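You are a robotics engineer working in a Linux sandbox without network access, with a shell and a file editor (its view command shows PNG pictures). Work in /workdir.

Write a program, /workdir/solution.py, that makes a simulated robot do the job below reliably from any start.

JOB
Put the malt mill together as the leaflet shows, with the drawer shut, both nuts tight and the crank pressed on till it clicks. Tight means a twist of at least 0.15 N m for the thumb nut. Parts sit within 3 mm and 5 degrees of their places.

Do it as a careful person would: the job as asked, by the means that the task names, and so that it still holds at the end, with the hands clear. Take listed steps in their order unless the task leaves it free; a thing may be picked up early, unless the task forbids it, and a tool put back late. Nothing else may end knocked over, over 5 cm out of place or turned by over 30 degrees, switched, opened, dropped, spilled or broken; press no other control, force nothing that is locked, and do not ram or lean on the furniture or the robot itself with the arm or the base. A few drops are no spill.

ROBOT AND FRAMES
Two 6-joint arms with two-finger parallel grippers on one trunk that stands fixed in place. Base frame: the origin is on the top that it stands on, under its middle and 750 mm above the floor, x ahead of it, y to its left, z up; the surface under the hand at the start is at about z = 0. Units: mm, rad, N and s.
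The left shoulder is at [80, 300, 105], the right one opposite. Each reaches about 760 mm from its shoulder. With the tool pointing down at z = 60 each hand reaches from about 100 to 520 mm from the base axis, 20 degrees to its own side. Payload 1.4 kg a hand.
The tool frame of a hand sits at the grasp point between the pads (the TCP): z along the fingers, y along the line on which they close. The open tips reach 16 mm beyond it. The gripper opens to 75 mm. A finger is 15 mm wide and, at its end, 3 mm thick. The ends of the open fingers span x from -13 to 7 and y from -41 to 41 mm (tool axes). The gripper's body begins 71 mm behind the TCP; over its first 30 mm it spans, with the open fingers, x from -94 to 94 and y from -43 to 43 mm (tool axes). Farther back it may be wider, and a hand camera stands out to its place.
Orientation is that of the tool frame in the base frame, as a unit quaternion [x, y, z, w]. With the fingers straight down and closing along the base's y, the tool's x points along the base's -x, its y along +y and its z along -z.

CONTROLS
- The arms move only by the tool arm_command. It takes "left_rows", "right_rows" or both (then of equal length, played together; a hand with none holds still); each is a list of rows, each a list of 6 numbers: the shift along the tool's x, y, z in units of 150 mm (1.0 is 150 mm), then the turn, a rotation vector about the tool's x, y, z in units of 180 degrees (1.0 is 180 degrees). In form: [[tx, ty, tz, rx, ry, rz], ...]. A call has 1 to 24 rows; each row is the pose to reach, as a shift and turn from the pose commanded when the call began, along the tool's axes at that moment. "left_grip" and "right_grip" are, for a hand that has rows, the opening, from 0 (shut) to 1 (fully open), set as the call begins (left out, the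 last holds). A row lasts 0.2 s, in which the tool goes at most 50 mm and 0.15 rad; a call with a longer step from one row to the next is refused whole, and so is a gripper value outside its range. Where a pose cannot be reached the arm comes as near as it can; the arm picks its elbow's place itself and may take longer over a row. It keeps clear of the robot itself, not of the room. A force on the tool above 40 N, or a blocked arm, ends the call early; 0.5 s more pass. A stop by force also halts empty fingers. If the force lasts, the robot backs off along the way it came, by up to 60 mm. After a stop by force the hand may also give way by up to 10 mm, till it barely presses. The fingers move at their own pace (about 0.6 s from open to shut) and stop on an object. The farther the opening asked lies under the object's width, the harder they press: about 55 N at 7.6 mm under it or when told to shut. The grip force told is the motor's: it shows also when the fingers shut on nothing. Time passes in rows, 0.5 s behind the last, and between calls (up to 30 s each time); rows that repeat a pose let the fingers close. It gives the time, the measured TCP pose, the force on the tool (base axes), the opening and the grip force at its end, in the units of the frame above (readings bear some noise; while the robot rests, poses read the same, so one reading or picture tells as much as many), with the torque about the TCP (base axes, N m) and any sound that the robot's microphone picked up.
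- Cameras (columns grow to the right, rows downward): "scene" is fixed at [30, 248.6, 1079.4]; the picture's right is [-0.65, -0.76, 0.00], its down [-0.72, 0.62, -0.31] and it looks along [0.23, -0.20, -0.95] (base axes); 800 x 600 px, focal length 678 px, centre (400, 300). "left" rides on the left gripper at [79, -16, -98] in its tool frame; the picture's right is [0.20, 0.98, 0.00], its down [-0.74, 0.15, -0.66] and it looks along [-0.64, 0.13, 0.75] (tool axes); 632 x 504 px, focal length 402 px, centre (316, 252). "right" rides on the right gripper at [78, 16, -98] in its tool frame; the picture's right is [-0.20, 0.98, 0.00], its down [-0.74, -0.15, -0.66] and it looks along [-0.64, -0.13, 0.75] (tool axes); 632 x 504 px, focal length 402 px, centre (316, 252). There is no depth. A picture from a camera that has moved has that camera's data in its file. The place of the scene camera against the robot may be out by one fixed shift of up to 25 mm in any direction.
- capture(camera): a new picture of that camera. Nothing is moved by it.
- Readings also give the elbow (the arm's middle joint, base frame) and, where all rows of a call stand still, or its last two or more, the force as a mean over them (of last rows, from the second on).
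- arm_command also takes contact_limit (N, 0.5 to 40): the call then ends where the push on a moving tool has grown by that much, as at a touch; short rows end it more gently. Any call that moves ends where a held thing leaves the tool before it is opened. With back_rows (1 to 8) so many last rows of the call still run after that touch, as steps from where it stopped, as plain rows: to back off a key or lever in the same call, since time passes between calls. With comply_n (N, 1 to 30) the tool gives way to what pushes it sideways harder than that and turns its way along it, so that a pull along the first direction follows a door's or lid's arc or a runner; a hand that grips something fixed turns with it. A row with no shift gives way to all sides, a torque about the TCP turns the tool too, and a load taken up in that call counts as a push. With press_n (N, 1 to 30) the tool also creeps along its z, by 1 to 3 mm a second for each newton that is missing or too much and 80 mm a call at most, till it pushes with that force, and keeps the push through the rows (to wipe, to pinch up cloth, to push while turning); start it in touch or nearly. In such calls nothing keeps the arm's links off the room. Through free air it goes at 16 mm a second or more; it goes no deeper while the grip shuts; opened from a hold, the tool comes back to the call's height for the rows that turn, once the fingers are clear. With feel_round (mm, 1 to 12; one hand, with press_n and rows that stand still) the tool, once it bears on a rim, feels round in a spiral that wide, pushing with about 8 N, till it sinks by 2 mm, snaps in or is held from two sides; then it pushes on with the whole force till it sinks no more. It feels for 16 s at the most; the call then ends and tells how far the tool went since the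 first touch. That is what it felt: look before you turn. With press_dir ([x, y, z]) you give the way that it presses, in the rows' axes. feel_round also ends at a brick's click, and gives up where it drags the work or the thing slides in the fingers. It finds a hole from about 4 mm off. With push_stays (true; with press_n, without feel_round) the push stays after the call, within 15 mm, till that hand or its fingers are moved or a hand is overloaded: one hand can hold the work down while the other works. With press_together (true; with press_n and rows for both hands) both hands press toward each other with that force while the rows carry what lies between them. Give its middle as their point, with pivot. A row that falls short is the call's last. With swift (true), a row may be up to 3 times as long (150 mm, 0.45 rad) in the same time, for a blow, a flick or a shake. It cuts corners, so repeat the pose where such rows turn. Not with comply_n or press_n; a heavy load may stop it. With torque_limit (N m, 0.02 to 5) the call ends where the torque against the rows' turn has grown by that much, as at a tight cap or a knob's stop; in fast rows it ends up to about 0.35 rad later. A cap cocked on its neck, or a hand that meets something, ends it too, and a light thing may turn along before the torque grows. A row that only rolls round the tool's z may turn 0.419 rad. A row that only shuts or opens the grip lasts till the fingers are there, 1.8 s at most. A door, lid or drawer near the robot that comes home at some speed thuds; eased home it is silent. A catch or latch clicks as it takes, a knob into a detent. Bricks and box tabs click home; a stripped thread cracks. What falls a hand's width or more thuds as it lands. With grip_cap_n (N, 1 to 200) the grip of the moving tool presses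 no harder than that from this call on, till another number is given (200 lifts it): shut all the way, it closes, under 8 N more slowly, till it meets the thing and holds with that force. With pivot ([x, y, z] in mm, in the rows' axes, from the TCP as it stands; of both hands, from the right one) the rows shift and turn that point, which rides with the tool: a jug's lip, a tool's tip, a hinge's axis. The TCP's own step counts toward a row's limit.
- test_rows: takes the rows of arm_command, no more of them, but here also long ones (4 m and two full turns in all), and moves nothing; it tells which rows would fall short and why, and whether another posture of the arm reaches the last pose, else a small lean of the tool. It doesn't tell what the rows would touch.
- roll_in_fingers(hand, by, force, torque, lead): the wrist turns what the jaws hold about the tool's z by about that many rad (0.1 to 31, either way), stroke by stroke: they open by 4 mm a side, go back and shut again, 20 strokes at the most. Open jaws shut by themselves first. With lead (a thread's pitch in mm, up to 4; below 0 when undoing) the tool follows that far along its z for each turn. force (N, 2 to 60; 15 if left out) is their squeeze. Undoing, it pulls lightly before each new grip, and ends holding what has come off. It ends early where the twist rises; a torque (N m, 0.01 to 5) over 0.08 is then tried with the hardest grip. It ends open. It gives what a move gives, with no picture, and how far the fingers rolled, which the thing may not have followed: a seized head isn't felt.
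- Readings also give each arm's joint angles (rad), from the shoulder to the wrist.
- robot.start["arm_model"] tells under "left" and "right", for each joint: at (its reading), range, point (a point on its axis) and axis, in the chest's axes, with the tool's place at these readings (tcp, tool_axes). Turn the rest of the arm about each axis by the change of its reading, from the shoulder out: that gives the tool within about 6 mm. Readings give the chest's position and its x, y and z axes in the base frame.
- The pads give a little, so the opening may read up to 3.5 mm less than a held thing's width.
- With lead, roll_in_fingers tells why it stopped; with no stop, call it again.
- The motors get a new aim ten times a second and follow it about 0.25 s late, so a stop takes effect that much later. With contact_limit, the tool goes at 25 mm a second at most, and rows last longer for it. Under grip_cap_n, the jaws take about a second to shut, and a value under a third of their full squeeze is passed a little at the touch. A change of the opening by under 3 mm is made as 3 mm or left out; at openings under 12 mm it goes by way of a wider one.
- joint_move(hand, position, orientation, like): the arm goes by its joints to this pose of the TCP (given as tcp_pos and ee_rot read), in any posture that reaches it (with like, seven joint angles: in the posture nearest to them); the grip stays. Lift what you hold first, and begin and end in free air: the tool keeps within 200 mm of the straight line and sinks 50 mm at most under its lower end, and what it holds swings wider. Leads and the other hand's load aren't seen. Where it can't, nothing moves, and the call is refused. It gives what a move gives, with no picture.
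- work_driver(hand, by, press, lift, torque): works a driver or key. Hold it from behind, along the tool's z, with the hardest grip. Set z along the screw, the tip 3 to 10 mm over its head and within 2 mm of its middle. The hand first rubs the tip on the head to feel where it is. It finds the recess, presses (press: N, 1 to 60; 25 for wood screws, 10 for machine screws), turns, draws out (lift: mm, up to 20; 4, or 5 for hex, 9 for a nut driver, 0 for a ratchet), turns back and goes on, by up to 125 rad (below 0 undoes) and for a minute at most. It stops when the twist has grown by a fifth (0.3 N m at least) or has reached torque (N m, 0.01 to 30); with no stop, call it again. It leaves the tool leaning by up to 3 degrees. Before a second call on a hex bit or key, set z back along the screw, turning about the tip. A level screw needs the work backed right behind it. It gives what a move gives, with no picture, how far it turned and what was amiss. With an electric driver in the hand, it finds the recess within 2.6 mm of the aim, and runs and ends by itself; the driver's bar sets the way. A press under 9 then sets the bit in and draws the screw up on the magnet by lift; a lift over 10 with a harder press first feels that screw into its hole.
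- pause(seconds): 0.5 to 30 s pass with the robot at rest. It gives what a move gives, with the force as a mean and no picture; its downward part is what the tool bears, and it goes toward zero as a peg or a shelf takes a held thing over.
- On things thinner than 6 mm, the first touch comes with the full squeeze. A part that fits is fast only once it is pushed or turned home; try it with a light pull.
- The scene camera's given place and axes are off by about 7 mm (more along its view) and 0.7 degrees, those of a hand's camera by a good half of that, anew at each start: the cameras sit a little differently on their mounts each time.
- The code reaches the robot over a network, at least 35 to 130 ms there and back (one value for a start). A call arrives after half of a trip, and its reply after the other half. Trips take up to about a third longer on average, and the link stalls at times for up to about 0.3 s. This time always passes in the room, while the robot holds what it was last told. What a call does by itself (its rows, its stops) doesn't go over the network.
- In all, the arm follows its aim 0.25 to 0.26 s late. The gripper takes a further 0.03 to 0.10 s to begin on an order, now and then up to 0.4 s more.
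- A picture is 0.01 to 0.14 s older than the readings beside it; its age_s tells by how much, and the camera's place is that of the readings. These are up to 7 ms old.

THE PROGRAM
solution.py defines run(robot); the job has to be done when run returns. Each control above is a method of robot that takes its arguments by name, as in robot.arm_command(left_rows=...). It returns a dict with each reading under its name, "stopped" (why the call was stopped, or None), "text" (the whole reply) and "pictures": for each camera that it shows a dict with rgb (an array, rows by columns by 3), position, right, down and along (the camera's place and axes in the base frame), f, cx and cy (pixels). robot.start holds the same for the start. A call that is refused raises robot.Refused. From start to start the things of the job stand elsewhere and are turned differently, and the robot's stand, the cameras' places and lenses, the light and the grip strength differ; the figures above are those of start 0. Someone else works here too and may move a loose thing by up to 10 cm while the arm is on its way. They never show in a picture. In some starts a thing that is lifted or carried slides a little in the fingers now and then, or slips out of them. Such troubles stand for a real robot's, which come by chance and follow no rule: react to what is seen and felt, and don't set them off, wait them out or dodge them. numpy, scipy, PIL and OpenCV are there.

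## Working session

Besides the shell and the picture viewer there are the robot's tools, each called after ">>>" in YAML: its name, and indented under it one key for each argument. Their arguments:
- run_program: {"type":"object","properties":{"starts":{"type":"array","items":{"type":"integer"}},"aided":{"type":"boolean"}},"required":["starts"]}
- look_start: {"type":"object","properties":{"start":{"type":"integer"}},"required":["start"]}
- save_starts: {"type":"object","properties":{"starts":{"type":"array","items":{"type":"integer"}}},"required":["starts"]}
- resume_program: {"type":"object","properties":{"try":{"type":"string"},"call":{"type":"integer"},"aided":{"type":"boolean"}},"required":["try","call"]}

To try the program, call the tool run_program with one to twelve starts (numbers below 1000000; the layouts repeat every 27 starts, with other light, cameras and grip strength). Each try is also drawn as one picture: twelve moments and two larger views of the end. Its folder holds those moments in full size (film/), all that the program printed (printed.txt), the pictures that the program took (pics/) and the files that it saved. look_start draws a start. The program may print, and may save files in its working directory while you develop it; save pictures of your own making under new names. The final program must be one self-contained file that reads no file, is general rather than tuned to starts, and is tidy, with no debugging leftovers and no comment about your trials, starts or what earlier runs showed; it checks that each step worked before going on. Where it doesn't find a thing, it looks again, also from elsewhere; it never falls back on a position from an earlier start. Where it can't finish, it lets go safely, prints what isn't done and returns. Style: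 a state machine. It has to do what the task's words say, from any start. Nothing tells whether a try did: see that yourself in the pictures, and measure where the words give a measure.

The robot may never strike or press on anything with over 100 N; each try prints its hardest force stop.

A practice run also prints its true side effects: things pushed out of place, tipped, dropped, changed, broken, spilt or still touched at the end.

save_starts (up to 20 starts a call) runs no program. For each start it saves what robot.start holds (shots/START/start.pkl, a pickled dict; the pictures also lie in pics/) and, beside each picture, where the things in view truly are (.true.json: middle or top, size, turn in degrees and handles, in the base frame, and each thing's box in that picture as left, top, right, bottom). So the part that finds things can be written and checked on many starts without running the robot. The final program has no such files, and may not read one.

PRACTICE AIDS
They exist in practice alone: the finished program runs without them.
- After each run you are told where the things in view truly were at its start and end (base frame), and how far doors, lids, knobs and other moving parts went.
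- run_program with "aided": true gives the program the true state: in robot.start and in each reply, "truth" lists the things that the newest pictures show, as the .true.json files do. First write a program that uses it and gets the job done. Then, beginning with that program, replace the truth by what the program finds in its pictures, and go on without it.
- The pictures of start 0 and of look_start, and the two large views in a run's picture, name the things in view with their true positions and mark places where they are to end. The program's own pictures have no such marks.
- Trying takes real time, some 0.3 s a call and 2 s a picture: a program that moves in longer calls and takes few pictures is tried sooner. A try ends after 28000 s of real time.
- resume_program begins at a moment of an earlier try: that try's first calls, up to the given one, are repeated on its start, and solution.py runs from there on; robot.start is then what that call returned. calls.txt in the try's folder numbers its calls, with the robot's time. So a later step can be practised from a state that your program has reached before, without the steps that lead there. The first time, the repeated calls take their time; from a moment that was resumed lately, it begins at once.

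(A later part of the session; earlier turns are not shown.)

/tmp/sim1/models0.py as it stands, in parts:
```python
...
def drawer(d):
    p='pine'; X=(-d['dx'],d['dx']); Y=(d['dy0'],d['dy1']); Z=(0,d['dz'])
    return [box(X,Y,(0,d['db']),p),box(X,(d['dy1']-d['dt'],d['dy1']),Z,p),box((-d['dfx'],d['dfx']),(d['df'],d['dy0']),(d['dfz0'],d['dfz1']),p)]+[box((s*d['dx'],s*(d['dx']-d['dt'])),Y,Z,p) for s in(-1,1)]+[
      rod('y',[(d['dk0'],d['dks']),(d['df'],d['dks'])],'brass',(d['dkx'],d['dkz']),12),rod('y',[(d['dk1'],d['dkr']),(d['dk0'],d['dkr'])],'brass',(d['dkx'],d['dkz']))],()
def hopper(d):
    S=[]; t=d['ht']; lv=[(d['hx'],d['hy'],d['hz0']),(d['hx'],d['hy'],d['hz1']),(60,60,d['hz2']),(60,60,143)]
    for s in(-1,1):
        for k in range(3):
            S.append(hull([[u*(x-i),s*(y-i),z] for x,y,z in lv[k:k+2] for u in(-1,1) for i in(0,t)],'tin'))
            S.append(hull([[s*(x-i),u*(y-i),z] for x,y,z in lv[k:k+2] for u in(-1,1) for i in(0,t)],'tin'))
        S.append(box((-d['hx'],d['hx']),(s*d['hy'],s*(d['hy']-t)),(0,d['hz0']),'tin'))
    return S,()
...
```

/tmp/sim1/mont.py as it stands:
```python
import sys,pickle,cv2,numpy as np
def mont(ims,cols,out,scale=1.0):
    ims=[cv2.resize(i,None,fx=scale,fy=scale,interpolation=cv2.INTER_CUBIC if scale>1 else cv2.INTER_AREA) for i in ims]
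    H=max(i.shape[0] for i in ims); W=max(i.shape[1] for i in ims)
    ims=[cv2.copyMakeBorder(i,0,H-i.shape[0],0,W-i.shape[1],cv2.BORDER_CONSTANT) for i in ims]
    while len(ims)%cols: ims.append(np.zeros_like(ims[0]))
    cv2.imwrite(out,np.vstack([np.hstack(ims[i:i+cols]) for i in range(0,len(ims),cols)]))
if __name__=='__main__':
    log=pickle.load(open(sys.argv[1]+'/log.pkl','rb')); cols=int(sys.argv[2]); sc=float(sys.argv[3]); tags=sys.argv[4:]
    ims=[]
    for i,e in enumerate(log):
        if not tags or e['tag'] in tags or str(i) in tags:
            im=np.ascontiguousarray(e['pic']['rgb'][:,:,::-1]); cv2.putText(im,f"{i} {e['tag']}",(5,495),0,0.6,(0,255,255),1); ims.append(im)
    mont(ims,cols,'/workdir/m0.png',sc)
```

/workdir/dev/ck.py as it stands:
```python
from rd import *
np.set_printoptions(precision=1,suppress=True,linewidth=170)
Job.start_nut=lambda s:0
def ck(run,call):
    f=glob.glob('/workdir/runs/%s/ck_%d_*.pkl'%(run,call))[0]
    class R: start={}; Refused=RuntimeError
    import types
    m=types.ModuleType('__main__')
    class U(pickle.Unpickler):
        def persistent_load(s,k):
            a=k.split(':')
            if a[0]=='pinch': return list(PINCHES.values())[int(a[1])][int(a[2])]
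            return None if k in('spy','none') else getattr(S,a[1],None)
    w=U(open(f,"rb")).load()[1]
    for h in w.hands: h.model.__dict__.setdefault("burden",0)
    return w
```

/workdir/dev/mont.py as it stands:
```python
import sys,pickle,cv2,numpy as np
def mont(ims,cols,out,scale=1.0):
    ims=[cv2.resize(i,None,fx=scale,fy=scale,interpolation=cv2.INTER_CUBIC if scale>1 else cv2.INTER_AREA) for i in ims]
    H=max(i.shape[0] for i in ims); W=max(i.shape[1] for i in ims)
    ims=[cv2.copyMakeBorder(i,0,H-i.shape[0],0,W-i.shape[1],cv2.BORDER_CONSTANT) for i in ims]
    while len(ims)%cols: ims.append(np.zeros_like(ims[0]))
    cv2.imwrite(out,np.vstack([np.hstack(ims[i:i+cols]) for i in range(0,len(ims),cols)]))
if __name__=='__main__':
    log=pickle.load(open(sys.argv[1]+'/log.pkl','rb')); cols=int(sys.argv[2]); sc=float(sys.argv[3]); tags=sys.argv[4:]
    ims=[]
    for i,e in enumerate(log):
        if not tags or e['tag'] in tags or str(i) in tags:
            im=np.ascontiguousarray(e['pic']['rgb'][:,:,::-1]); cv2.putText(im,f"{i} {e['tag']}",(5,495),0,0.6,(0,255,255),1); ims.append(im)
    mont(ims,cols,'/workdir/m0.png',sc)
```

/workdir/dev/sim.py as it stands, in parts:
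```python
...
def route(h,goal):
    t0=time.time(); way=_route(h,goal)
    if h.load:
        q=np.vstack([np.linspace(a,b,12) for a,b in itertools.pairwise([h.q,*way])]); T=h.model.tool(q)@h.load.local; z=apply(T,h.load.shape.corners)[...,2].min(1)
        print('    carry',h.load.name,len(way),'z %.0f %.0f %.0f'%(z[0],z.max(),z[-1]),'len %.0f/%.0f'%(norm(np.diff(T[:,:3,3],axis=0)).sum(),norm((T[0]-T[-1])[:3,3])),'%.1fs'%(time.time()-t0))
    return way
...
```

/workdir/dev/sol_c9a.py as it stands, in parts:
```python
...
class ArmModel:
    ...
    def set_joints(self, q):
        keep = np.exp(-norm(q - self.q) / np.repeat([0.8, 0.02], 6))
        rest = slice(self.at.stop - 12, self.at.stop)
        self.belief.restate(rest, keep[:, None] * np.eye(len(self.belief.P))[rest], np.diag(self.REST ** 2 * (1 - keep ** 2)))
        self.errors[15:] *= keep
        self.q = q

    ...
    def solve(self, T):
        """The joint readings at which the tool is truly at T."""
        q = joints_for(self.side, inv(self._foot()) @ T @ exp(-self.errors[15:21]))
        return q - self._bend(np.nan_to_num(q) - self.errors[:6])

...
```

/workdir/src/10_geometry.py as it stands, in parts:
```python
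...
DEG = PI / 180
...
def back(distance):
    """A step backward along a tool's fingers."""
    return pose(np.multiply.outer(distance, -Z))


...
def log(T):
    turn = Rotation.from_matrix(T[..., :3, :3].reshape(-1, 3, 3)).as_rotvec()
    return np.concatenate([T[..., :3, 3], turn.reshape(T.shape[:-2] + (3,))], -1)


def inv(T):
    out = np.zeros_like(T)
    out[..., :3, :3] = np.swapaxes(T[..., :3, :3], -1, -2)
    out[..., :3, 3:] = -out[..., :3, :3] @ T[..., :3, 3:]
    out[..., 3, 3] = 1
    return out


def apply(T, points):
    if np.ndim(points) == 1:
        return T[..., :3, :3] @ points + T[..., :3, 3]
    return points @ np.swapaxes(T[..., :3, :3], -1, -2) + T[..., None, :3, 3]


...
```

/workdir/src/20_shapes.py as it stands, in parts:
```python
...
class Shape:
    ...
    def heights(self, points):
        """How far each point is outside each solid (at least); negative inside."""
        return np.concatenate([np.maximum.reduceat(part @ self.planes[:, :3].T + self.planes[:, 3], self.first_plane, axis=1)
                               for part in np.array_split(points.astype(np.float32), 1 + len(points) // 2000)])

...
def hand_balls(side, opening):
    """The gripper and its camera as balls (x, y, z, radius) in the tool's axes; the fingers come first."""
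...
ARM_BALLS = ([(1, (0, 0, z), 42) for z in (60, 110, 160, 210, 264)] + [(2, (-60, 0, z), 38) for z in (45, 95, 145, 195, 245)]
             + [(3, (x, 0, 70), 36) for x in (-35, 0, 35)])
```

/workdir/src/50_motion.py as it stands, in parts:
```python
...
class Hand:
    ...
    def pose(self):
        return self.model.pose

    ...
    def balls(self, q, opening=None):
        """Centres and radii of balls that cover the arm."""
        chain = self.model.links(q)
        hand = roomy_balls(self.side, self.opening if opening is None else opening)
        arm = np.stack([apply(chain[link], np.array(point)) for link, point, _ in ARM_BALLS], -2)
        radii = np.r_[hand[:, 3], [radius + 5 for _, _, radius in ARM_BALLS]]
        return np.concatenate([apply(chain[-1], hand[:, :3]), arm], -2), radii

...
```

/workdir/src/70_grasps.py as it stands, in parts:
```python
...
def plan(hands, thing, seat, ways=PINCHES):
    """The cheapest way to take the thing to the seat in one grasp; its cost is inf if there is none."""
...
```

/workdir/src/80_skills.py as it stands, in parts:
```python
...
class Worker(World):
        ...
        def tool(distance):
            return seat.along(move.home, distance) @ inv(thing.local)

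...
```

```bash
cd /workdir; awk '/CK fetch the hopper/{n++} n>=1' runs/055_start103/log.txt | cut -c1-200 | head -60; grep "find hopper" runs/055_start103/log.txt | head -3
```

```text
== CK fetch the hopper call 808 t 1394 real 2094
   fetch hopper 1.9 left [  9.4  58.3 138.3] lean 53 0.0
    see 811 l hopper q 0.03 a 316 slack 3.0 [ 0.8  2.4 -1.4  0.1  0.2  0.1] BAD
    see 815 l hopper q 0.01 a 273 slack 3.0 [-0.2  0.1  0.2 -0.  -0.   0. ] BAD
    see 819 r hopper q 0.00 a 325 slack 3.4 [ 0.5 -0.1 -0.3  0.1  0.1 -0.1] BAD
    see 822 l hopper q 0.01 a 336 slack 3.0 [ 0.2 -0.3  0.5  0.  -0.  -0.1] BAD
    see 826 r hopper q 0.02 a 315 slack 3.5 [ 0.5 -2.7 -1.3 -0.3 -0.1 -0.1] BAD
the hopper: the hopper is not where it was
    sag 826 [ 0.2  2.  -4.   2.3  0.1 -0.1]
the hopper: the right arm finds no free way
the hopper: the right arm finds no free way
  ! 828 stopped in row 18 (right hand): the force on the tool passed its limit at 45 N (the readings are from after the stop); the commanded pose is now the m {}
    travel off 828 right 551 mm 129.5 [-160.    55.7  -29.  -197.6   -9.1   64.9] [-14.3 -25.8  83.1  71.6  90.    0. ]
the hopper: the right arm was held up on its way
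the hopper: the right arm finds no free way
the hopper: the right arm finds no free way
the hopper: the right arm finds no free way
the hopper: the right arm finds no free way
the hopper: the right arm finds no free way
the hopper: the right arm finds no free way
the hopper: the right arm finds no free way
  ! 829 None {'right hand out of reach, approached as far as the arm can': 'row 3 (row 3: joint 6 at its end (1 is at the shoulder); short by 12.0 mm and 0.035 rad)'}
    travel off 829 right 585 mm 133.1 [-151.7   54.2  -27.5 -186.5   -8.3   62.7] [-14.3 -25.8  83.1  71.6  90.    0. ]
  ! 830 None {'right hand out of reach, approached as far as the arm can': 'row 1 (row 1: joint 6 at its end (1 is at the shoulder); short by 12.0 mm and 0.035 rad)'}
    travel off 830 right 595 mm 133.6 [-150.4   54.2  -27.6 -183.6   -8.2   62.5] [-14.3 -25.8  83.1  71.6  90.    0. ]
  ! 831 None {'right hand out of reach, approached as far as the arm can': 'row 1 (row 1: joint 6 at its end (1 is at the shoulder); short by 13.0 mm and 0.035 rad)'}
    travel off 831 right 598 mm 133.9 [-148.7   53.2  -27.1 -181.3   -8.1   62.4] [-14.3 -25.8  83.1  71.6  90.    0. ]
Not done: the hopper, the lid.
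   find hopper [0.6, 0.6, 0.52] [437. 287.  79.] [0. 0. 1.] 1067
   find hopper board [0.49, 0.47, 0.44] [344. 389.   7.] [-0. -0.  1.] 1232
```

View /workdir/runs/055_start103/film.png

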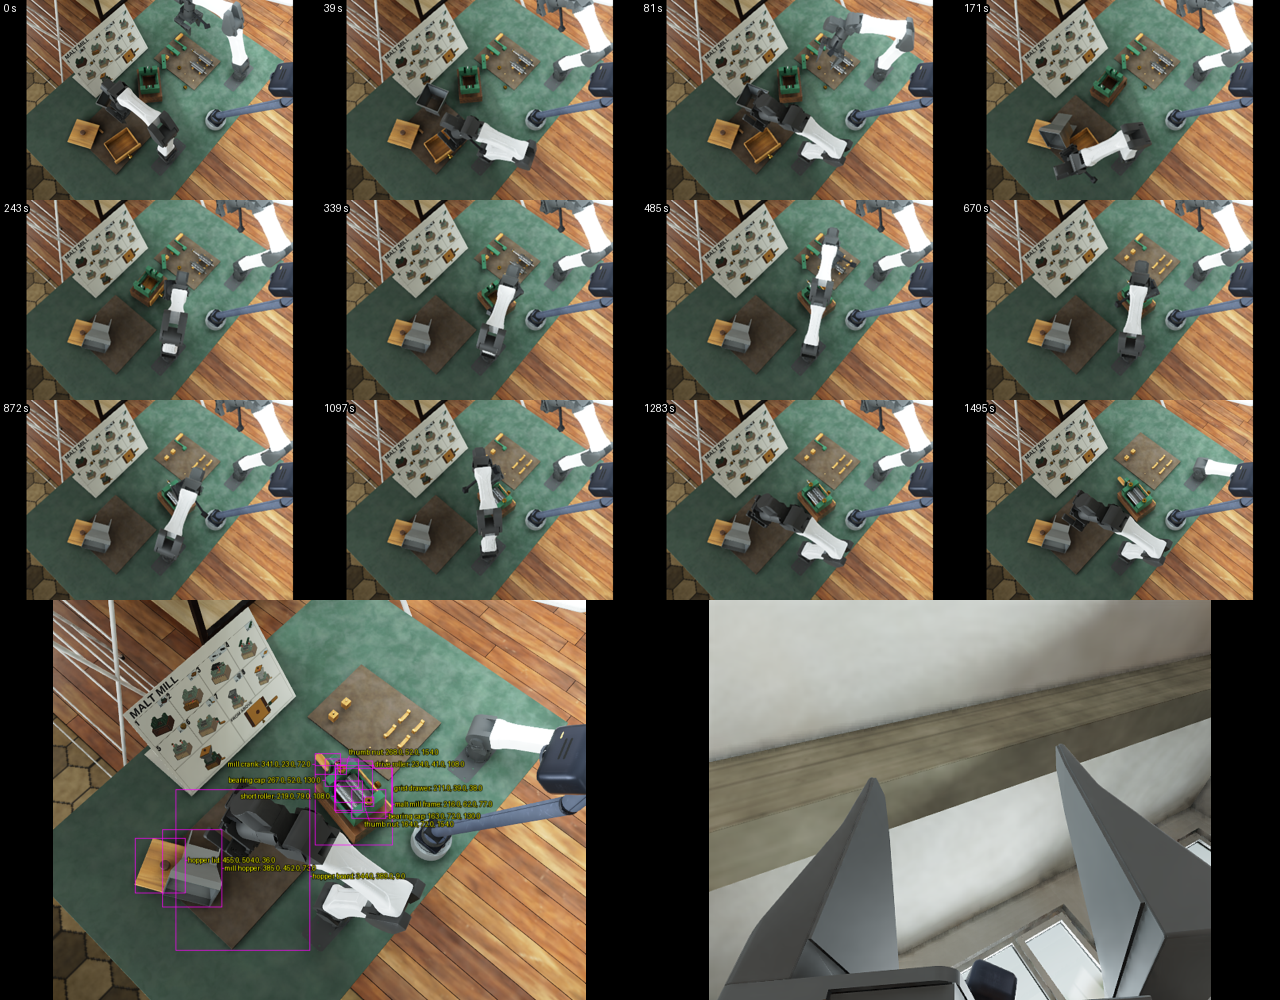

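```bash
cd /workdir; awk '/CK feed the drawer/{exit} {print}' runs/055_start103/log.txt | grep -v "drag lag\|find" | cut -c1-170 | head -40; ls runs/055_start103/film; ls runs/055_start103/pics/*.png | xargs -n1 basename | tr '\n' ' ' | cut -c1-900; awk '$1>=50 && $1<=105' runs/055_start103/calls.txt | awk '{printf "%s:%s:%s ",$1,$2,substr($4,1,3)}'
```

```text
    sag 14 [-1.3 -0.1  0.3  0.5 -1.  -1.6]
    sag 51 [-1.5 -0.3  0.3  0.9 -0.2 -1.2]
   ends [0.05, 0.05, 0.49, 0.06]
== CK stand_frame the drawer call 55 t 130 real 241
   stand [370.9  95.7] -82.7571110175809 from [380.9  85.7] -42.75711205056634
   haul left 0.8 [-53.2   8.9  97.4] 22 16 16
    see 58 l frame q 0.38 a 303 slack 2.1 [-1.2  2.5 -0.2  0.1  0.1  0.4] 
    see 60 l frame q 0.33 a 258 slack 1.8 [-1.   0.8  0.7  0.1  0.1  0.2] 
== CK stand_frame the drawer call 79 t 163 real 286
== CK fetch the drawer call 80 t 165 real 288
   fetch drawer 1.9 left [-67.7 -21.8  43.4] lean 37 55.0
  ! 82 stopped in row 3 (left hand): the held thing left the tool; the commanded pose is now the measured one {}
    travel off 82 left 342 mm 18.8 [ 82.7  10.2 -29.    6.3  44.4  92.7] [-61.7 -11.1 124.4  55.4  53.3 -70.5]
    see 86 l drawer q 0.39 a 297 slack 1.5 [-0.6  0.1 -0.1 -0.1  0.2  0.2] 
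    see 95 l frame q 0.62 a 108 slack 2.7 [ 0.3  2.4  0.6 -0.2  0.1  0.3] 
    see 97 r frame q 0.61 a 233 slack 3.0 [-0.4 -4.  -0.  -0.2 -0.1 -0.2] 
00_0s.png
01_39s.png
02_81s.png
03_171s.png
04_243s.png
05_339s.png
06_485s.png
07_670s.png
08_872s.png
09_1097s.png
10_1283s.png
11_1495s.png
000_left.png 000_right.png 000_scene.png 008_left.png 010_left.png 012_left.png 015_left.png 017_left.png 020_left.png 022_left.png 025_left.png 027_left.png 033_left.png 035_left.png 041_right.png 043_right.png 046_right.png 048_right.png 052_right.png 055_right.png 057_right.png 060_right.png 062_right.png 064_right.png 067_right.png 074_left.png 076_left.png 097_left.png 104_left.png 106_left.png 112_left.png 116_left.png 118_right.png 120_right.png 121_left.png 135_right.png 142_left.png 144_left.png 171_left.png 172_right.png 177_left.png 182_right.png 185_right.png 214_right.png 221_left.png 223_left.png 237_left.png 239_left.png 240_right.png 244_left.png 250_right.png 254_left.png 258_right.png 262_right.png 264_right.png 279_right.png 280_left.png 284_right.png 286_right.png 290_right.png 292_right.png 295_left.png 297_left.png 298_right.png 317_right.png 318_left.png 323_right.
50:90.6:arm 51:90.6:cap 52:94.2:arm 53:94.2:cap 54:98.4:arm 55:129.5:pau 56:134.6:arm 57:137.6:arm 58:137.6:cap 59:140.1:arm 60:140.1:cap 61:141.6:arm 62:142.3:arm 63:143.1:arm 64:144.9:arm 65:145.8:arm 66:148.0:arm 67:149.1:arm 68:150.5:arm 69:151.8:arm 70:153.2:arm 71:154.2:arm 72:155.7:arm 73:156.7:arm 74:157.4:arm 75:158.4:arm 76:159.3:arm 77:161.5:arm 78:161.5:cap 79:162.8:pau 80:164.6:pau 81:166.1:arm 82:167.4:arm 83:170.8:arm 84:170.8:cap 85:172.8:arm 86:172.8:cap 87:174.3:arm 88:175.1:arm 89:175.8:arm 90:177.0:arm 91:178.7:arm 92:178.8:cap 93:185.5:arm 94:186.2:arm 95:186.3:cap 96:191.0:arm 97:191.0:cap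 98:193.0:arm 99:193.0:cap 100:193.2:cap 101:194.3:pau 102:196.5:arm 103:197.5:arm 104:202.8:arm 105:205.6:arm 
```

```bash
cd /workdir/dev; python3 - <<'E'
import cv2,numpy as np
R='/workdir/runs/055_start103/'
ims=[]
for f in ('film/02_81s.png','film/03_171s.png','pics/074_left.png','pics/097_left.png','pics/104_left.png','pics/106_left.png'):
    im=cv2.resize(cv2.imread(R+f),(600,460)); cv2.putText(im,f,(5,25),0,.8,(0,255,255),2); ims.append(im)
cv2.imwrite('/workdir/m0.png',np.vstack([np.hstack(ims[:3]),np.hstack(ims[3:])]))
E
cat > t_h.py <<'E'
from cs import *
w=ck('055_start103',80); h=w.hands[0]
print(h.q/DEG,h.pose[:3,3],w.hopper.pose[:3,3],log(w.hopper.pose)[3:]/DEG)
E
python3 t_h.py
```

```text
[ 27.6   6.5  94.1  61.6 100.6  29.2] [361.8 148.7 142. ] [436.5 287.4   9. ] [-0.1 -0.2 18.1]
```

View /workdir/m0.png

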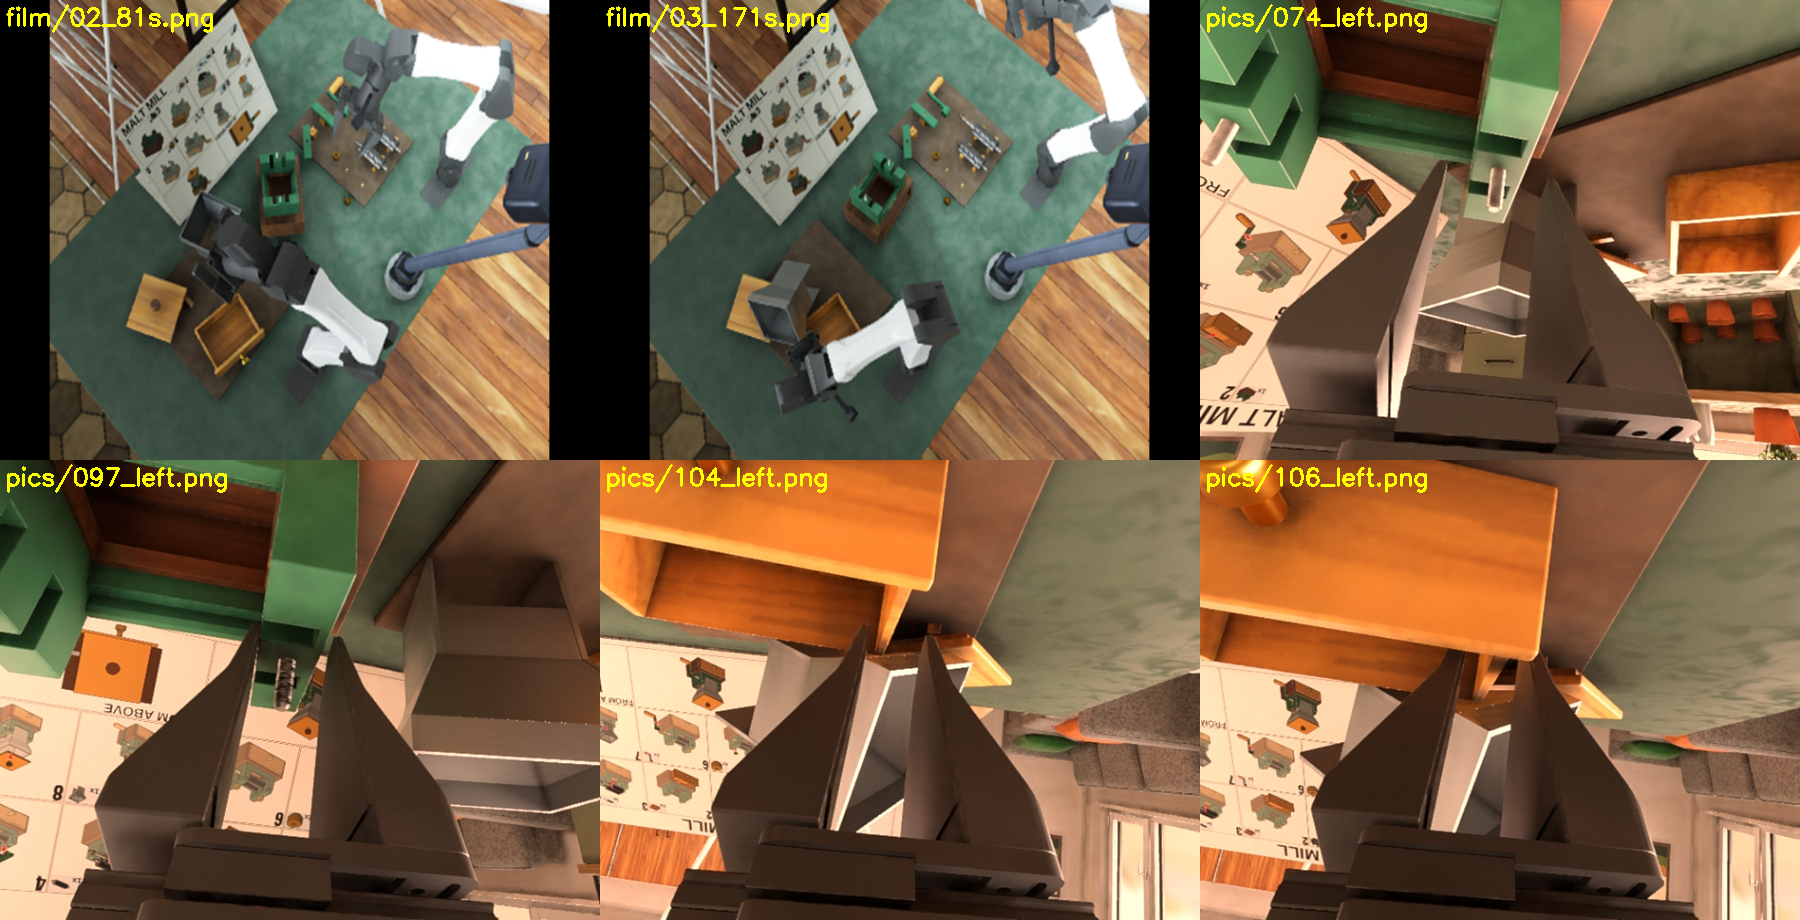

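```bash
cd /workdir; awk '/CK fetch the drawer/{n++} /CK fetch the drive/{exit} n>=1' runs/055_start93/log.txt | grep -v "drag lag" | cut -c1-170 | head -60; echo; awk '/CK fetch the drawer/{n++} /CK fetch the drive/{exit} n>=1' runs/055_start105/log.txt | grep -v "drag lag" | cut -c1-170 | head -70
```

```text
== CK fetch the drawer call 85 t 178 real 283
   fetch drawer 1.5 left [ 14.2 -54.2  46.9] lean 15 55.0
    sag 86 [ 0.3 -0.1  0.   2.   0.8  0. ]
    see 101 r frame q 0.00 a 0 slack 3.9 [-0.  0.  0.  0.  0.  0.] BAD
    see 101 r drawer q 0.00 a 0 slack 4.0 [0. 0. 0. 0. 0. 0.] BAD
== CK feed the drawer call 107 t 205 real 322
      left 47.6 [ 1.  -0.  -4.1 -5.8 -0.2  0.2] F [-7. -6.  3.]
      left 47.0 [ 1.4 -0.  -3.6 -7.9 -0.7  0.2] F [-13.  -1.   6.]
      left 46.7 [ 1.4 -0.  -2.7 -9.8 -0.9  0.3] F [-14.  -1.   8.]
    see 121 l drawer q 0.45 a 157 slack 7.8 [-2.5  0.3  2.   0.7  2.2  0.4] 
the drawer: the drawer does not go in
    see 125 r frame q 0.00 a 0 slack 5.0 [0. 0. 0. 0. 0. 0.] BAD
    see 125 r drawer q 0.00 a 0 slack 5.6 [0. 0. 0. 0. 0. 0.] BAD
== CK feed the drawer call 131 t 237 real 373
      left 20.4 [-1.1 -0.   1.8  0.1 -0.   0.2] F [ 1. -3.  1.]
      left 10.4 [-0.1 -0.   2.4  0.1 -0.4  0.2] F [ 0.  0. -0.]
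      left 1.4 [ 0.3 -0.   2.6  0.3 -0.5  0.1] F [-2.  3. -2.]
    see 144 r frame q 0.00 a 0 slack 5.0 [0. 0. 0. 0. 0. 0.] BAD
    see 144 r drawer q 0.00 a 0 slack 5.9 [0. 0. 0. 0. 0. 0.] BAD
== CK fasten the drawer call 145 t 259 real 403
    see 149 r frame q 0.41 a 119 slack 4.3 [ 2.6  2.6  1.2 -0.   0.  -0.1] 
    see 149 r drawer q 0.55 a 315 slack 3.6 [ 0.5  0.2 -2.3  2.2  0.3 -0.5] 
    see 173 l frame q 0.00 a 0 slack 4.1 [0. 0. 0. 0. 0. 0.] BAD
    see 173 l drawer q 0.00 a 0 slack 4.3 [-0.  0.  0.  0.  0.  0.] BAD
   check 2 2 [ 0.3 -0.9  0.8 -0.2  0.  -0. ]
== CK stand_frame the drive roller call 177 t 302 real 446
   stand [272.3 -54.5] -32.170058782962215 from [342.3 -54.5] -82.17005815237648
   haul right 0.5 [53.2 -3.1 97.4] 23 25 25
    see 202 r frame q 0.52 a 293 slack 8.4 [-1.4  3.6  0.5 -0.1 -0.  -0.5] 
== CK stand_frame the drive roller call 203 t 340 real 489
    see 204 r drawer q 0.00 a 0 slack 4.2 [ 0. -0.  0.  0.  0.  0.] BAD
    see 205 l frame q 0.00 a 0 slack 4.3 [ 0. -0.  0.  0.  0.  0.] BAD
    see 205 l drawer q 0.00 a 0 slack 6.1 [ 0. -0.  0.  0.  0.  0.] BAD
    see 208 r drawer q 0.51 a 181 slack 4.2 [-0.4  3.5  0.4  1.6 -0.1  0.7] 
    see 213 l drawer q -0.04 a 17 slack 1.2 [-0.  -0.2  0.2 -0.1  0.   0. ] BAD
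    see 223 l drawer q 0.13 a 16 slack 1.1 [-0. -0.  0. -0.  0.  0.] BAD
   check 5 2 [-0.2  2.4  1.3  1.2 -0.1  0.7]
== CK fasten the drawer call 224 t 396 real 538
    see 229 r drawer q 0.31 a 89 slack 12.3 [ 0.5  4.2 -2.6  0.4  0.9  1.3] 
    see 231 r drawer q 0.15 a 77 slack 2.5 [-0.3  0.2  0.5 -0.  -0.2  0. ] BAD
    see 242 l frame q 0.00 a 0 slack 5.0 [ 0. -0.  0.  0.  0.  0.] BAD
    see 242 l drawer q 0.00 a 0 slack 5.2 [0. 0. 0. 0. 0. 0.] BAD
   check 1 1 [-0.2  0.2  0.6  0.4 -0.   0.1]

== CK fetch the drawer call 85 t 172 real 298
   fetch drawer 1.4 left [-15.8 -54.2  46.9] lean 15 55.0
    see 89 l hopper board q 0.38 a 77 slack 4.0 [ 1.   1.6 -1.2  0.1 -0.1 -0.2] 
    see 101 r frame q 0.18 a 143 slack 3.3 [ 1.4 -0.2  0.4  0.4 -0.1 -0.3] BAD
    see 101 r drawer q 0.56 a 200 slack 3.9 [ 1.2  2.4  0.8 -0.5 -0.7 -0.6] 
    see 103 r drawer q 0.55 a 223 slack 1.8 [ 1.9 -1.7 -0.2 -0.  -0.4 -0.2] 
== CK feed the drawer call 109 t 208 real 346
      left 47.7 [-2.   0.  -3.7 -6.2  0.1  0.7] F [-9.  0.  5.]
      left 47.3 [-2.5  0.  -3.2 -7.9 -0.1  0.7] F [-12.   2.   8.]
      left 46.6 [ -2.6   0.   -2.2 -10.   -0.3   0.7] F [-16.   1.  10.]
the drawer: the drawer does not go in
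    see 126 r frame q 0.00 a 0 slack 3.5 [-0. -0.  0.  0.  0.  0.] BAD
    see 126 r drawer q 0.00 a 0 slack 3.9 [0. 0. 0. 0. 0. 0.] BAD
    see 127 l frame q 0.27 a 45 slack 2.2 [-0.2  0.5  0.9  0.1 -0.1  0.1] BAD
== CK feed the drawer call 132 t 243 real 399
      left 47.3 [-1.9  0.  -3.  -6.   0.2  0.7] F [-8. -2.  4.]
      left 47.1 [-2.5  0.  -2.7 -8.  -0.1  0.8] F [-12.   3.   6.]
      left 46.7 [-2.9  0.  -2.  -9.9 -0.1  0.8] F [-13.  -2.  12.]
the drawer: the drawer does not go in
   regrasp inf stopover 4.7 passing inf [179.5 -38.1   0. ] [0. 0. 1.]
    travel off 145 left 9 mm 3.2 [-0.1  0.6 -0.5  2.3 -1.5  0.9] [ 66.8   8.3 105.9  66.4  73.3 -98.6]
    see 146 l drawer q 0.37 a 186 slack 0.6 [-0.1 -0.  -0.1 -0.   0.1  0. ] 
      left 2.9 off [-1.  0.  0.] 0.3 lag [ 0.4 -0.5 -5.4] F [ 3.  0. 17.]
== CK fetch the drawer call 156 t 279 real 448
   fetch drawer 1.3 right [-15.  -54.2  47. ] lean 0 55.0
    see 161 r hopper board q 0.48 a 138 slack 3.4 [ 2.6 -0.7 -0.7 -0.2 -0.   0.2] 
    see 171 r frame q 0.36 a 13 slack 2.5 [-0.3 -0.5 -0.9 -0.1 -0.  -0. ] 
    see 174 l frame q 0.00 a 0 slack 4.3 [0. 0. 0. 0. 0. 0.] BAD
    see 174 l drawer q 0.00 a 0 slack 4.4 [0. 0. 0. 0. 0. 0.] BAD
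== CK feed the drawer call 179 t 314 real 482
      left 22.7 [ 0.9  0.   0.1 -0.8 -0.1 -0.3] F [-2. -2. -0.]
      left 11.4 [ 1.1  0.   0.1 -0.7 -0.2 -0.3] F [-2. -2. -1.]
      left 1.3 [ 0.5  0.  -0.1 -0.7 -0.1 -0.2] F [-2. -1. -2.]
    see 189 l frame q 0.00 a 0 slack 4.3 [ 0. -0.  0.  0.  0.  0.] BAD
    see 189 l drawer q 0.00 a 0 slack 5.1 [0. 0. 0. 0. 0. 0.] BAD
== CK fasten the drawer call 190 t 332 real 507
    see 193 r drawer q 0.48 a 153 slack 2.9 [-0.8  0.1  0.2  3.4  0.3 -0.1] 
    see 195 r drawer q 0.34 a 263 slack 1.2 [-0.1 -0.3  0.3  0.2 -0.1 -0. ] 
    see 214 r drawer q 0.40 a 215 slack 3.9 [ 0.  -1.2  3.4  1.9  0.  -0.4] 
    see 215 l frame q 0.00 a 0 slack 4.3 [0. 0. 0. 0. 0. 0.] BAD
    see 215 l drawer q 0.00 a 0 slack 4.4 [ 0. -0.  0.  0.  0.  0.] BAD
    see 218 r drawer q 0.38 a 186 slack 1.3 [-0.5  1.2  0.  -0.  -0.   0.1] 
    see 227 r frame q 0.43 a 271 slack 2.3 [-2.5 -0.6  0.8  0.2  0.   0.4] 
    see 230 l drawer q 0.37 a 113 slack 1.0 [-0.1 -0.2 -0.3 -0.4  0.1 -0. ] 
   check 5 5 [-0.7  0.   2.6  1.3  0.1 -0.1]
== CK fasten the drawer call 231 t 405 real 578
    see 235 r drawer q 0.51 a 92 slack 12.3 [-2.4  1.4 -3.2 -1.4  0.4  0.8] 
    see 247 l frame q 0.00 a 0 slack 6.1 [0. 0. 0. 0. 0. 0.] BAD
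    see 247 l drawer q 0.00 a 0 slack 6.9 [0. 0. 0. 0. 0. 0.] BAD
    see 250 r drawer q 0.40 a 116 slack 2.0 [ 0.4 -1.5  0.2  0.  -0.   0. ] 
   check 2 2 [-1.3 -0.2 -0.3 -0.2  0.3  0.1]
== CK stand_frame the drive roller call 251 t 435 real 607
   stand [304.6 -92.9] -38.17276897864882 from [ 364.6 -102.9] -98.17276835577643
   haul right 0.5 [53.2  8.9 97.4] 23 26 26
    see 255 r frame q 0.38 a 291 slack 8.6 [ 1.5  1.1 -0.8  0.3  0.1 -0. ] 
    see 257 r frame q 0.34 a 259 slack 2.0 [0.  0.3 0.  0.1 0.  0.1] 
    see 278 r frame q 0.17 a 243 slack 8.4 [ 1.1  6.1  0.9 -0.1 -0.5 -2.5] BAD
    see 281 r frame q 0.47 a 302 slack 8.6 [ 0.   5.8  1.2  0.2 -0.1  0.1] 
== CK stand_frame the drive roller call 282 t 477 real 657
   haul right 0.5 [-53.2   8.9  97.4] 23 4 4
    see 300 r frame q 0.50 a 293 slack 8.3 [ 0.4 -3.1  0.6  0.1  0.1  0.1] 
== CK stand_frame the drive roller call 301 t 501 real 684
    see 302 r drawer q 0.22 a 27 slack 4.3 [-0.  -5.6 -0.3 -0.  -0.   0.1] BAD
    see 303 l frame q 0.00 a 0 slack 7.5 [0. 0. 0. 0. 0. 0.] BAD
    see 303 l drawer q 0.00 a 0 slack 8.7 [0. 0. 0. 0. 0. 0.] BAD
    see 307 r frame q 0.45 a 377 slack 2.4 [-1.8 -2.1 -0.1 -0.3  0.1 -0.2] 
   check 2 1 [-0.7 -1.  -0.1 -0.4  0.3 -0.1]
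```

View /workdir/runs/055_start93/film.png

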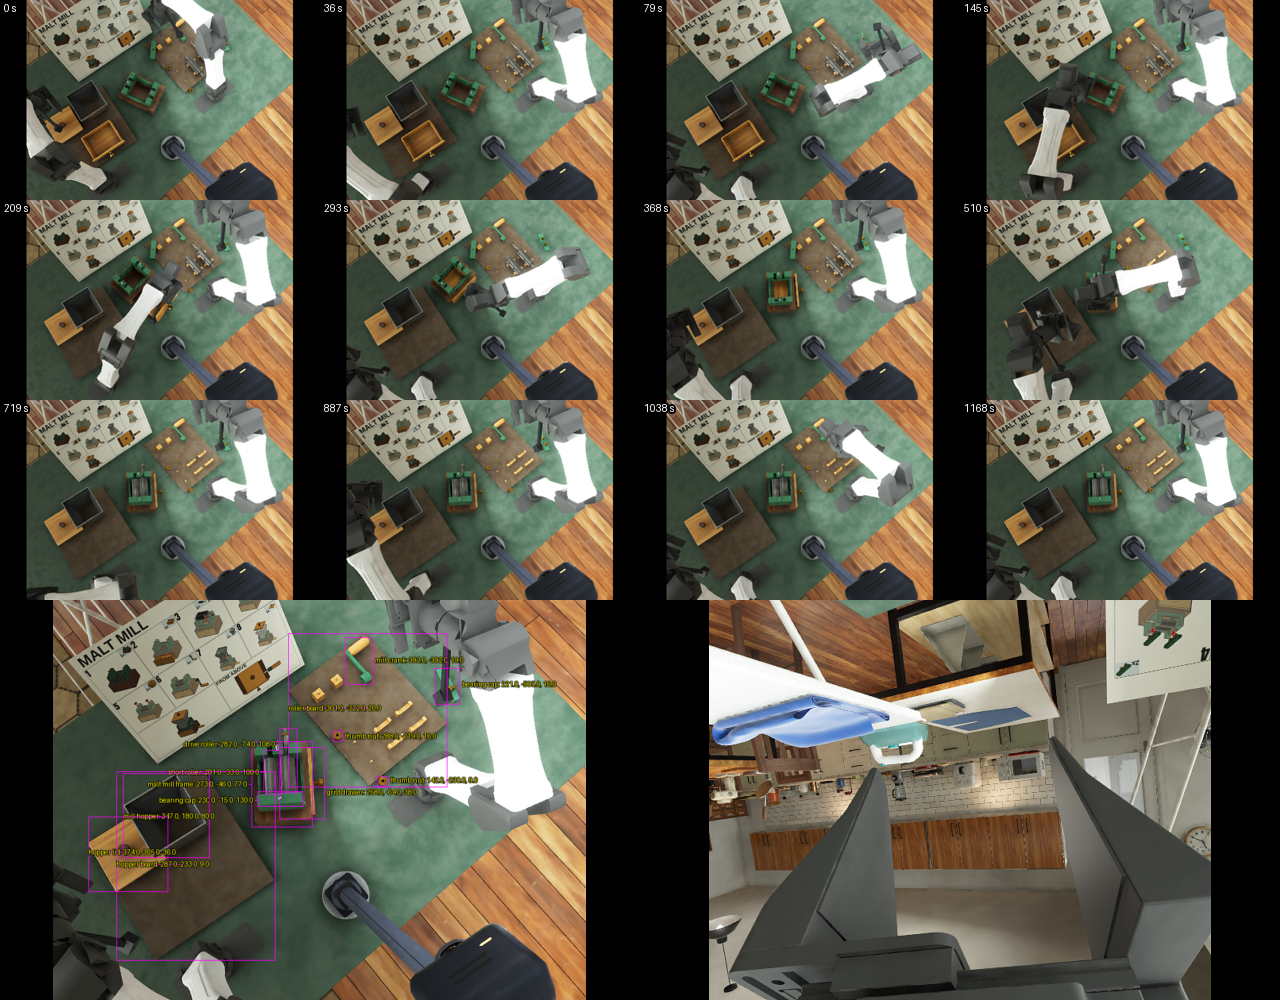

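```bash
cd /workdir/dev; export OMP_NUM_THREADS=1 OPENBLAS_NUM_THREADS=1; cat > t_h.py <<'E'
from cs import *
def report(w,h,qs,op,th):
    c,r=h.balls(qs,op); H=np.array([th.shape.heights(apply(inv(th.pose),x)).min(1)-r for x in c]); nb=len(hand_balls(h.side,round(op)))
    k,b=np.unravel_index(H.argmin(),H.shape)
    print('  min %.1f at %d/%d'%(H.min(),k,len(qs)),'ball',hand_balls(h.side,round(op))[b] if b<nb else ARM_BALLS[b-nb],'at',c[k,b].round(), 'by step',H.min(1)[::max(1,len(qs)//20)].round().astype(int).tolist())
w=ck('055_start103',80); h=w.hands[0]
goal=np.array([-61.7,-11.1,124.4,55.4,53.3,-70.5])*DEG
h.opening=20.8
for q0 in (h.q,goal+np.array([82.7,10.2,-29,6.3,44.4,92.7])*DEG):
    h.q=q0; h.model.set_joints(q0); way=h.route(goal); print(len(way),h.pose[:3,3],[h.model.tool(q)[:3,3].round() for q in way])
    report(w,h,np.vstack([np.linspace(a,b,30) for a,b in itertools.pairwise([q0,*way])]),20.8,w.hopper)
w=ck('055_start93',85); h=w.hands[0]; print(h.q/DEG,h.pose[:3,3],h.opening); report(w,h,h.q[None],h.opening,w.hopper)
m=plan(w.hands,w.drawer,w.tasks[0].seat); goal=h.model.solve(w.drawer.pose@m.grasp@back(50)); h.opening=24; way=h.route(goal); print(len(way),[h.model.tool(q)[:3,3].round() for q in way]); report(w,h,np.vstack([np.linspace(a,b,30) for a,b in itertools.pairwise([h.q,*way])]),24,w.hopper)
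E
python3 t_h.py; awk '/CK fetch the drawer/{exit} {print}' ../runs/055_start93/log.txt | grep -v "find" | cut -c1-150 | head -30; ls ../runs/055_start93/v0[5-9]*.jpg ../runs/055_start93/v10*.jpg | xargs -n1 basename | tr '\n' ' '
```

```text
3 [361.8 148.7 142. ] [array([361., 149., 167.]), array([332., 335., 193.]), array([229., 492.,  92.])]
  min 12.2 at 34/90 ball [-5.  13.2 16.   0. ] at [373. 191. 159.] by step [21, 20, 21, 22, 22, 23, 23, 23, 18, 16, 17, 16, 17, 19, 22, 25, 15, 23, 30, 37, 40, 43, 42]
2 [361.9 187.1 175.5] [array([331., 352., 185.]), array([229., 492.,  92.])]
  min 12.7 at 17/60 ball [ 6.  13.2 16.   0. ] at [355. 302. 164.] by step [16, 13, 15, 14, 14, 14, 13, 14, 15, 16, 19, 16, 23, 29, 33, 37, 41, 45, 44, 45]
[ 57.4  18.5  80.1  71.3 114.7  61.3] [294.9  -6.5 136.3] 25.9
  min 31.0 at 0/1 ball [  6.2  34.6 -45.    0. ] at [264.  23. 174.] by step [31]
2 [array([294.,  -6., 162.]), array([167., 214., 104.])]
  min 10.6 at 38/60 ball [-8.5 15.3 12.   0. ] at [275.  89. 154.] by step [32, 32, 31, 31, 31, 31, 33, 36, 36, 35, 35, 23, 13, 13, 22, 35, 37, 45, 47, 41]
    sag 37 [-2.4  0.5 -0.2  0.3 -1.2 -2. ]
    sag 45 [-2.   0.8 -0.2  1.1 -1.6 -2.6]
    sag 53 [-1.6 -0.1 -0.2 -0.7 -1.  -1. ]
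   ends [0.44, 0.02, 0.04, 0.06]
== CK stand_frame the drawer call 56 t 136 real 225
   stand [344.4 -55.9] -83.37475900320304 from [274.4 -45.9] -153.3747589256732
   haul left 0.7 [-53.2 -16.   96.9] 30 30 30
    see 61 l frame q 0.36 a 286 slack 1.8 [ 1.6  0.2  0.4 -0.1 -0.1 -0.1] 
      drag lag [-3.8  2.6 -0.5] [ 0.7  0.3 -4.6] F [ 6. -3.  0.] [-0.1 -0.2  1.6] read [-7. -5. -3.] [ 0.8 -0.5 -0.4] 21.9 
      drag lag [-4.6  5.  -0.6] [ 1.   0.8 -2.9] F [ 5. -1.  0.] [-0.1 -0.2  1.3] read [ -7.  -3. -10.] [ 0.7 -0.3 -0.4] 21.9 
      drag lag [-6.   4.6  0.4] [ 1.4  1.1 -2.2] F [ 3.  1. -0.] [-0.  -0.2  1. ] read [-4. -8.  3.] [ 1.1 -0.3 -0.4] 21.9 
      drag lag [-6.3  3.2 -0.1] [ 1.   1.6 -0.9] F [2. 3. 0.] [ 0.1 -0.1  0.8] read [-5. -2. -8.] [-0.  -0.5 -0.7] 21.9 
      drag lag [-0.4  0.7  0.4] [-0.5  0.4  0.9] F [2. 4. 0.] [ 0.1 -0.1  0.7] read [-2. -1.  0.] [-0.5 -0.1 -0.9] 21.9 
      drag lag [ 2.6 -1.5  0.3] [-0.8 -0.7  1.6] F [2. 3. 0.] [ 0.1 -0.1  0.8] read [-5. -3. -1.] [-0.3 -0.2 -1.1] 21.9 
      drag lag [ 5.9 -2.2  1.3] [-0.9 -1.3  2. ] F [4. 3. 0.] [ 0.1 -0.1  0.9] read [-4. -3.  1.] [ 0.1 -0.1 -1. ] 22.4 
      drag lag [ 7.4 -1.7  1.2] [-0.6 -1.4  0.8] F [6. 3. 0.] [ 0.1 -0.1  1.1] read [-8. -2.  3.] [ 0.1 -0.1 -1.1] 22.7 
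      drag lag [ 1.4 -1.4  1. ] [ 0.  -0.1 -2. ] F [6. 2. 0.] [ 0.1 -0.2  1.3] read [-8. -7. -1.] [ 0.9  0.  -0.5] 21.9 
      drag lag [-1.1 -1.6  1. ] [ 0.3  0.5 -2. ] F [6. 2. 0.] [ 0.1 -0.2  1.2] read [-6. -7. -3.] [ 0.9  0.1 -0.4] 21.9 
    see 83 l frame q 0.44 a 303 slack 8.5 [ 1.8  2.3  1.   0.2  0.2 -0.1] 
== CK stand_frame the drawer call 84 t 176 real 280
v059.jpg v061.jpg v083.jpg v088.jpg v091.jpg v097.jpg v099.jpg v101.jpg v102.jpg 
```

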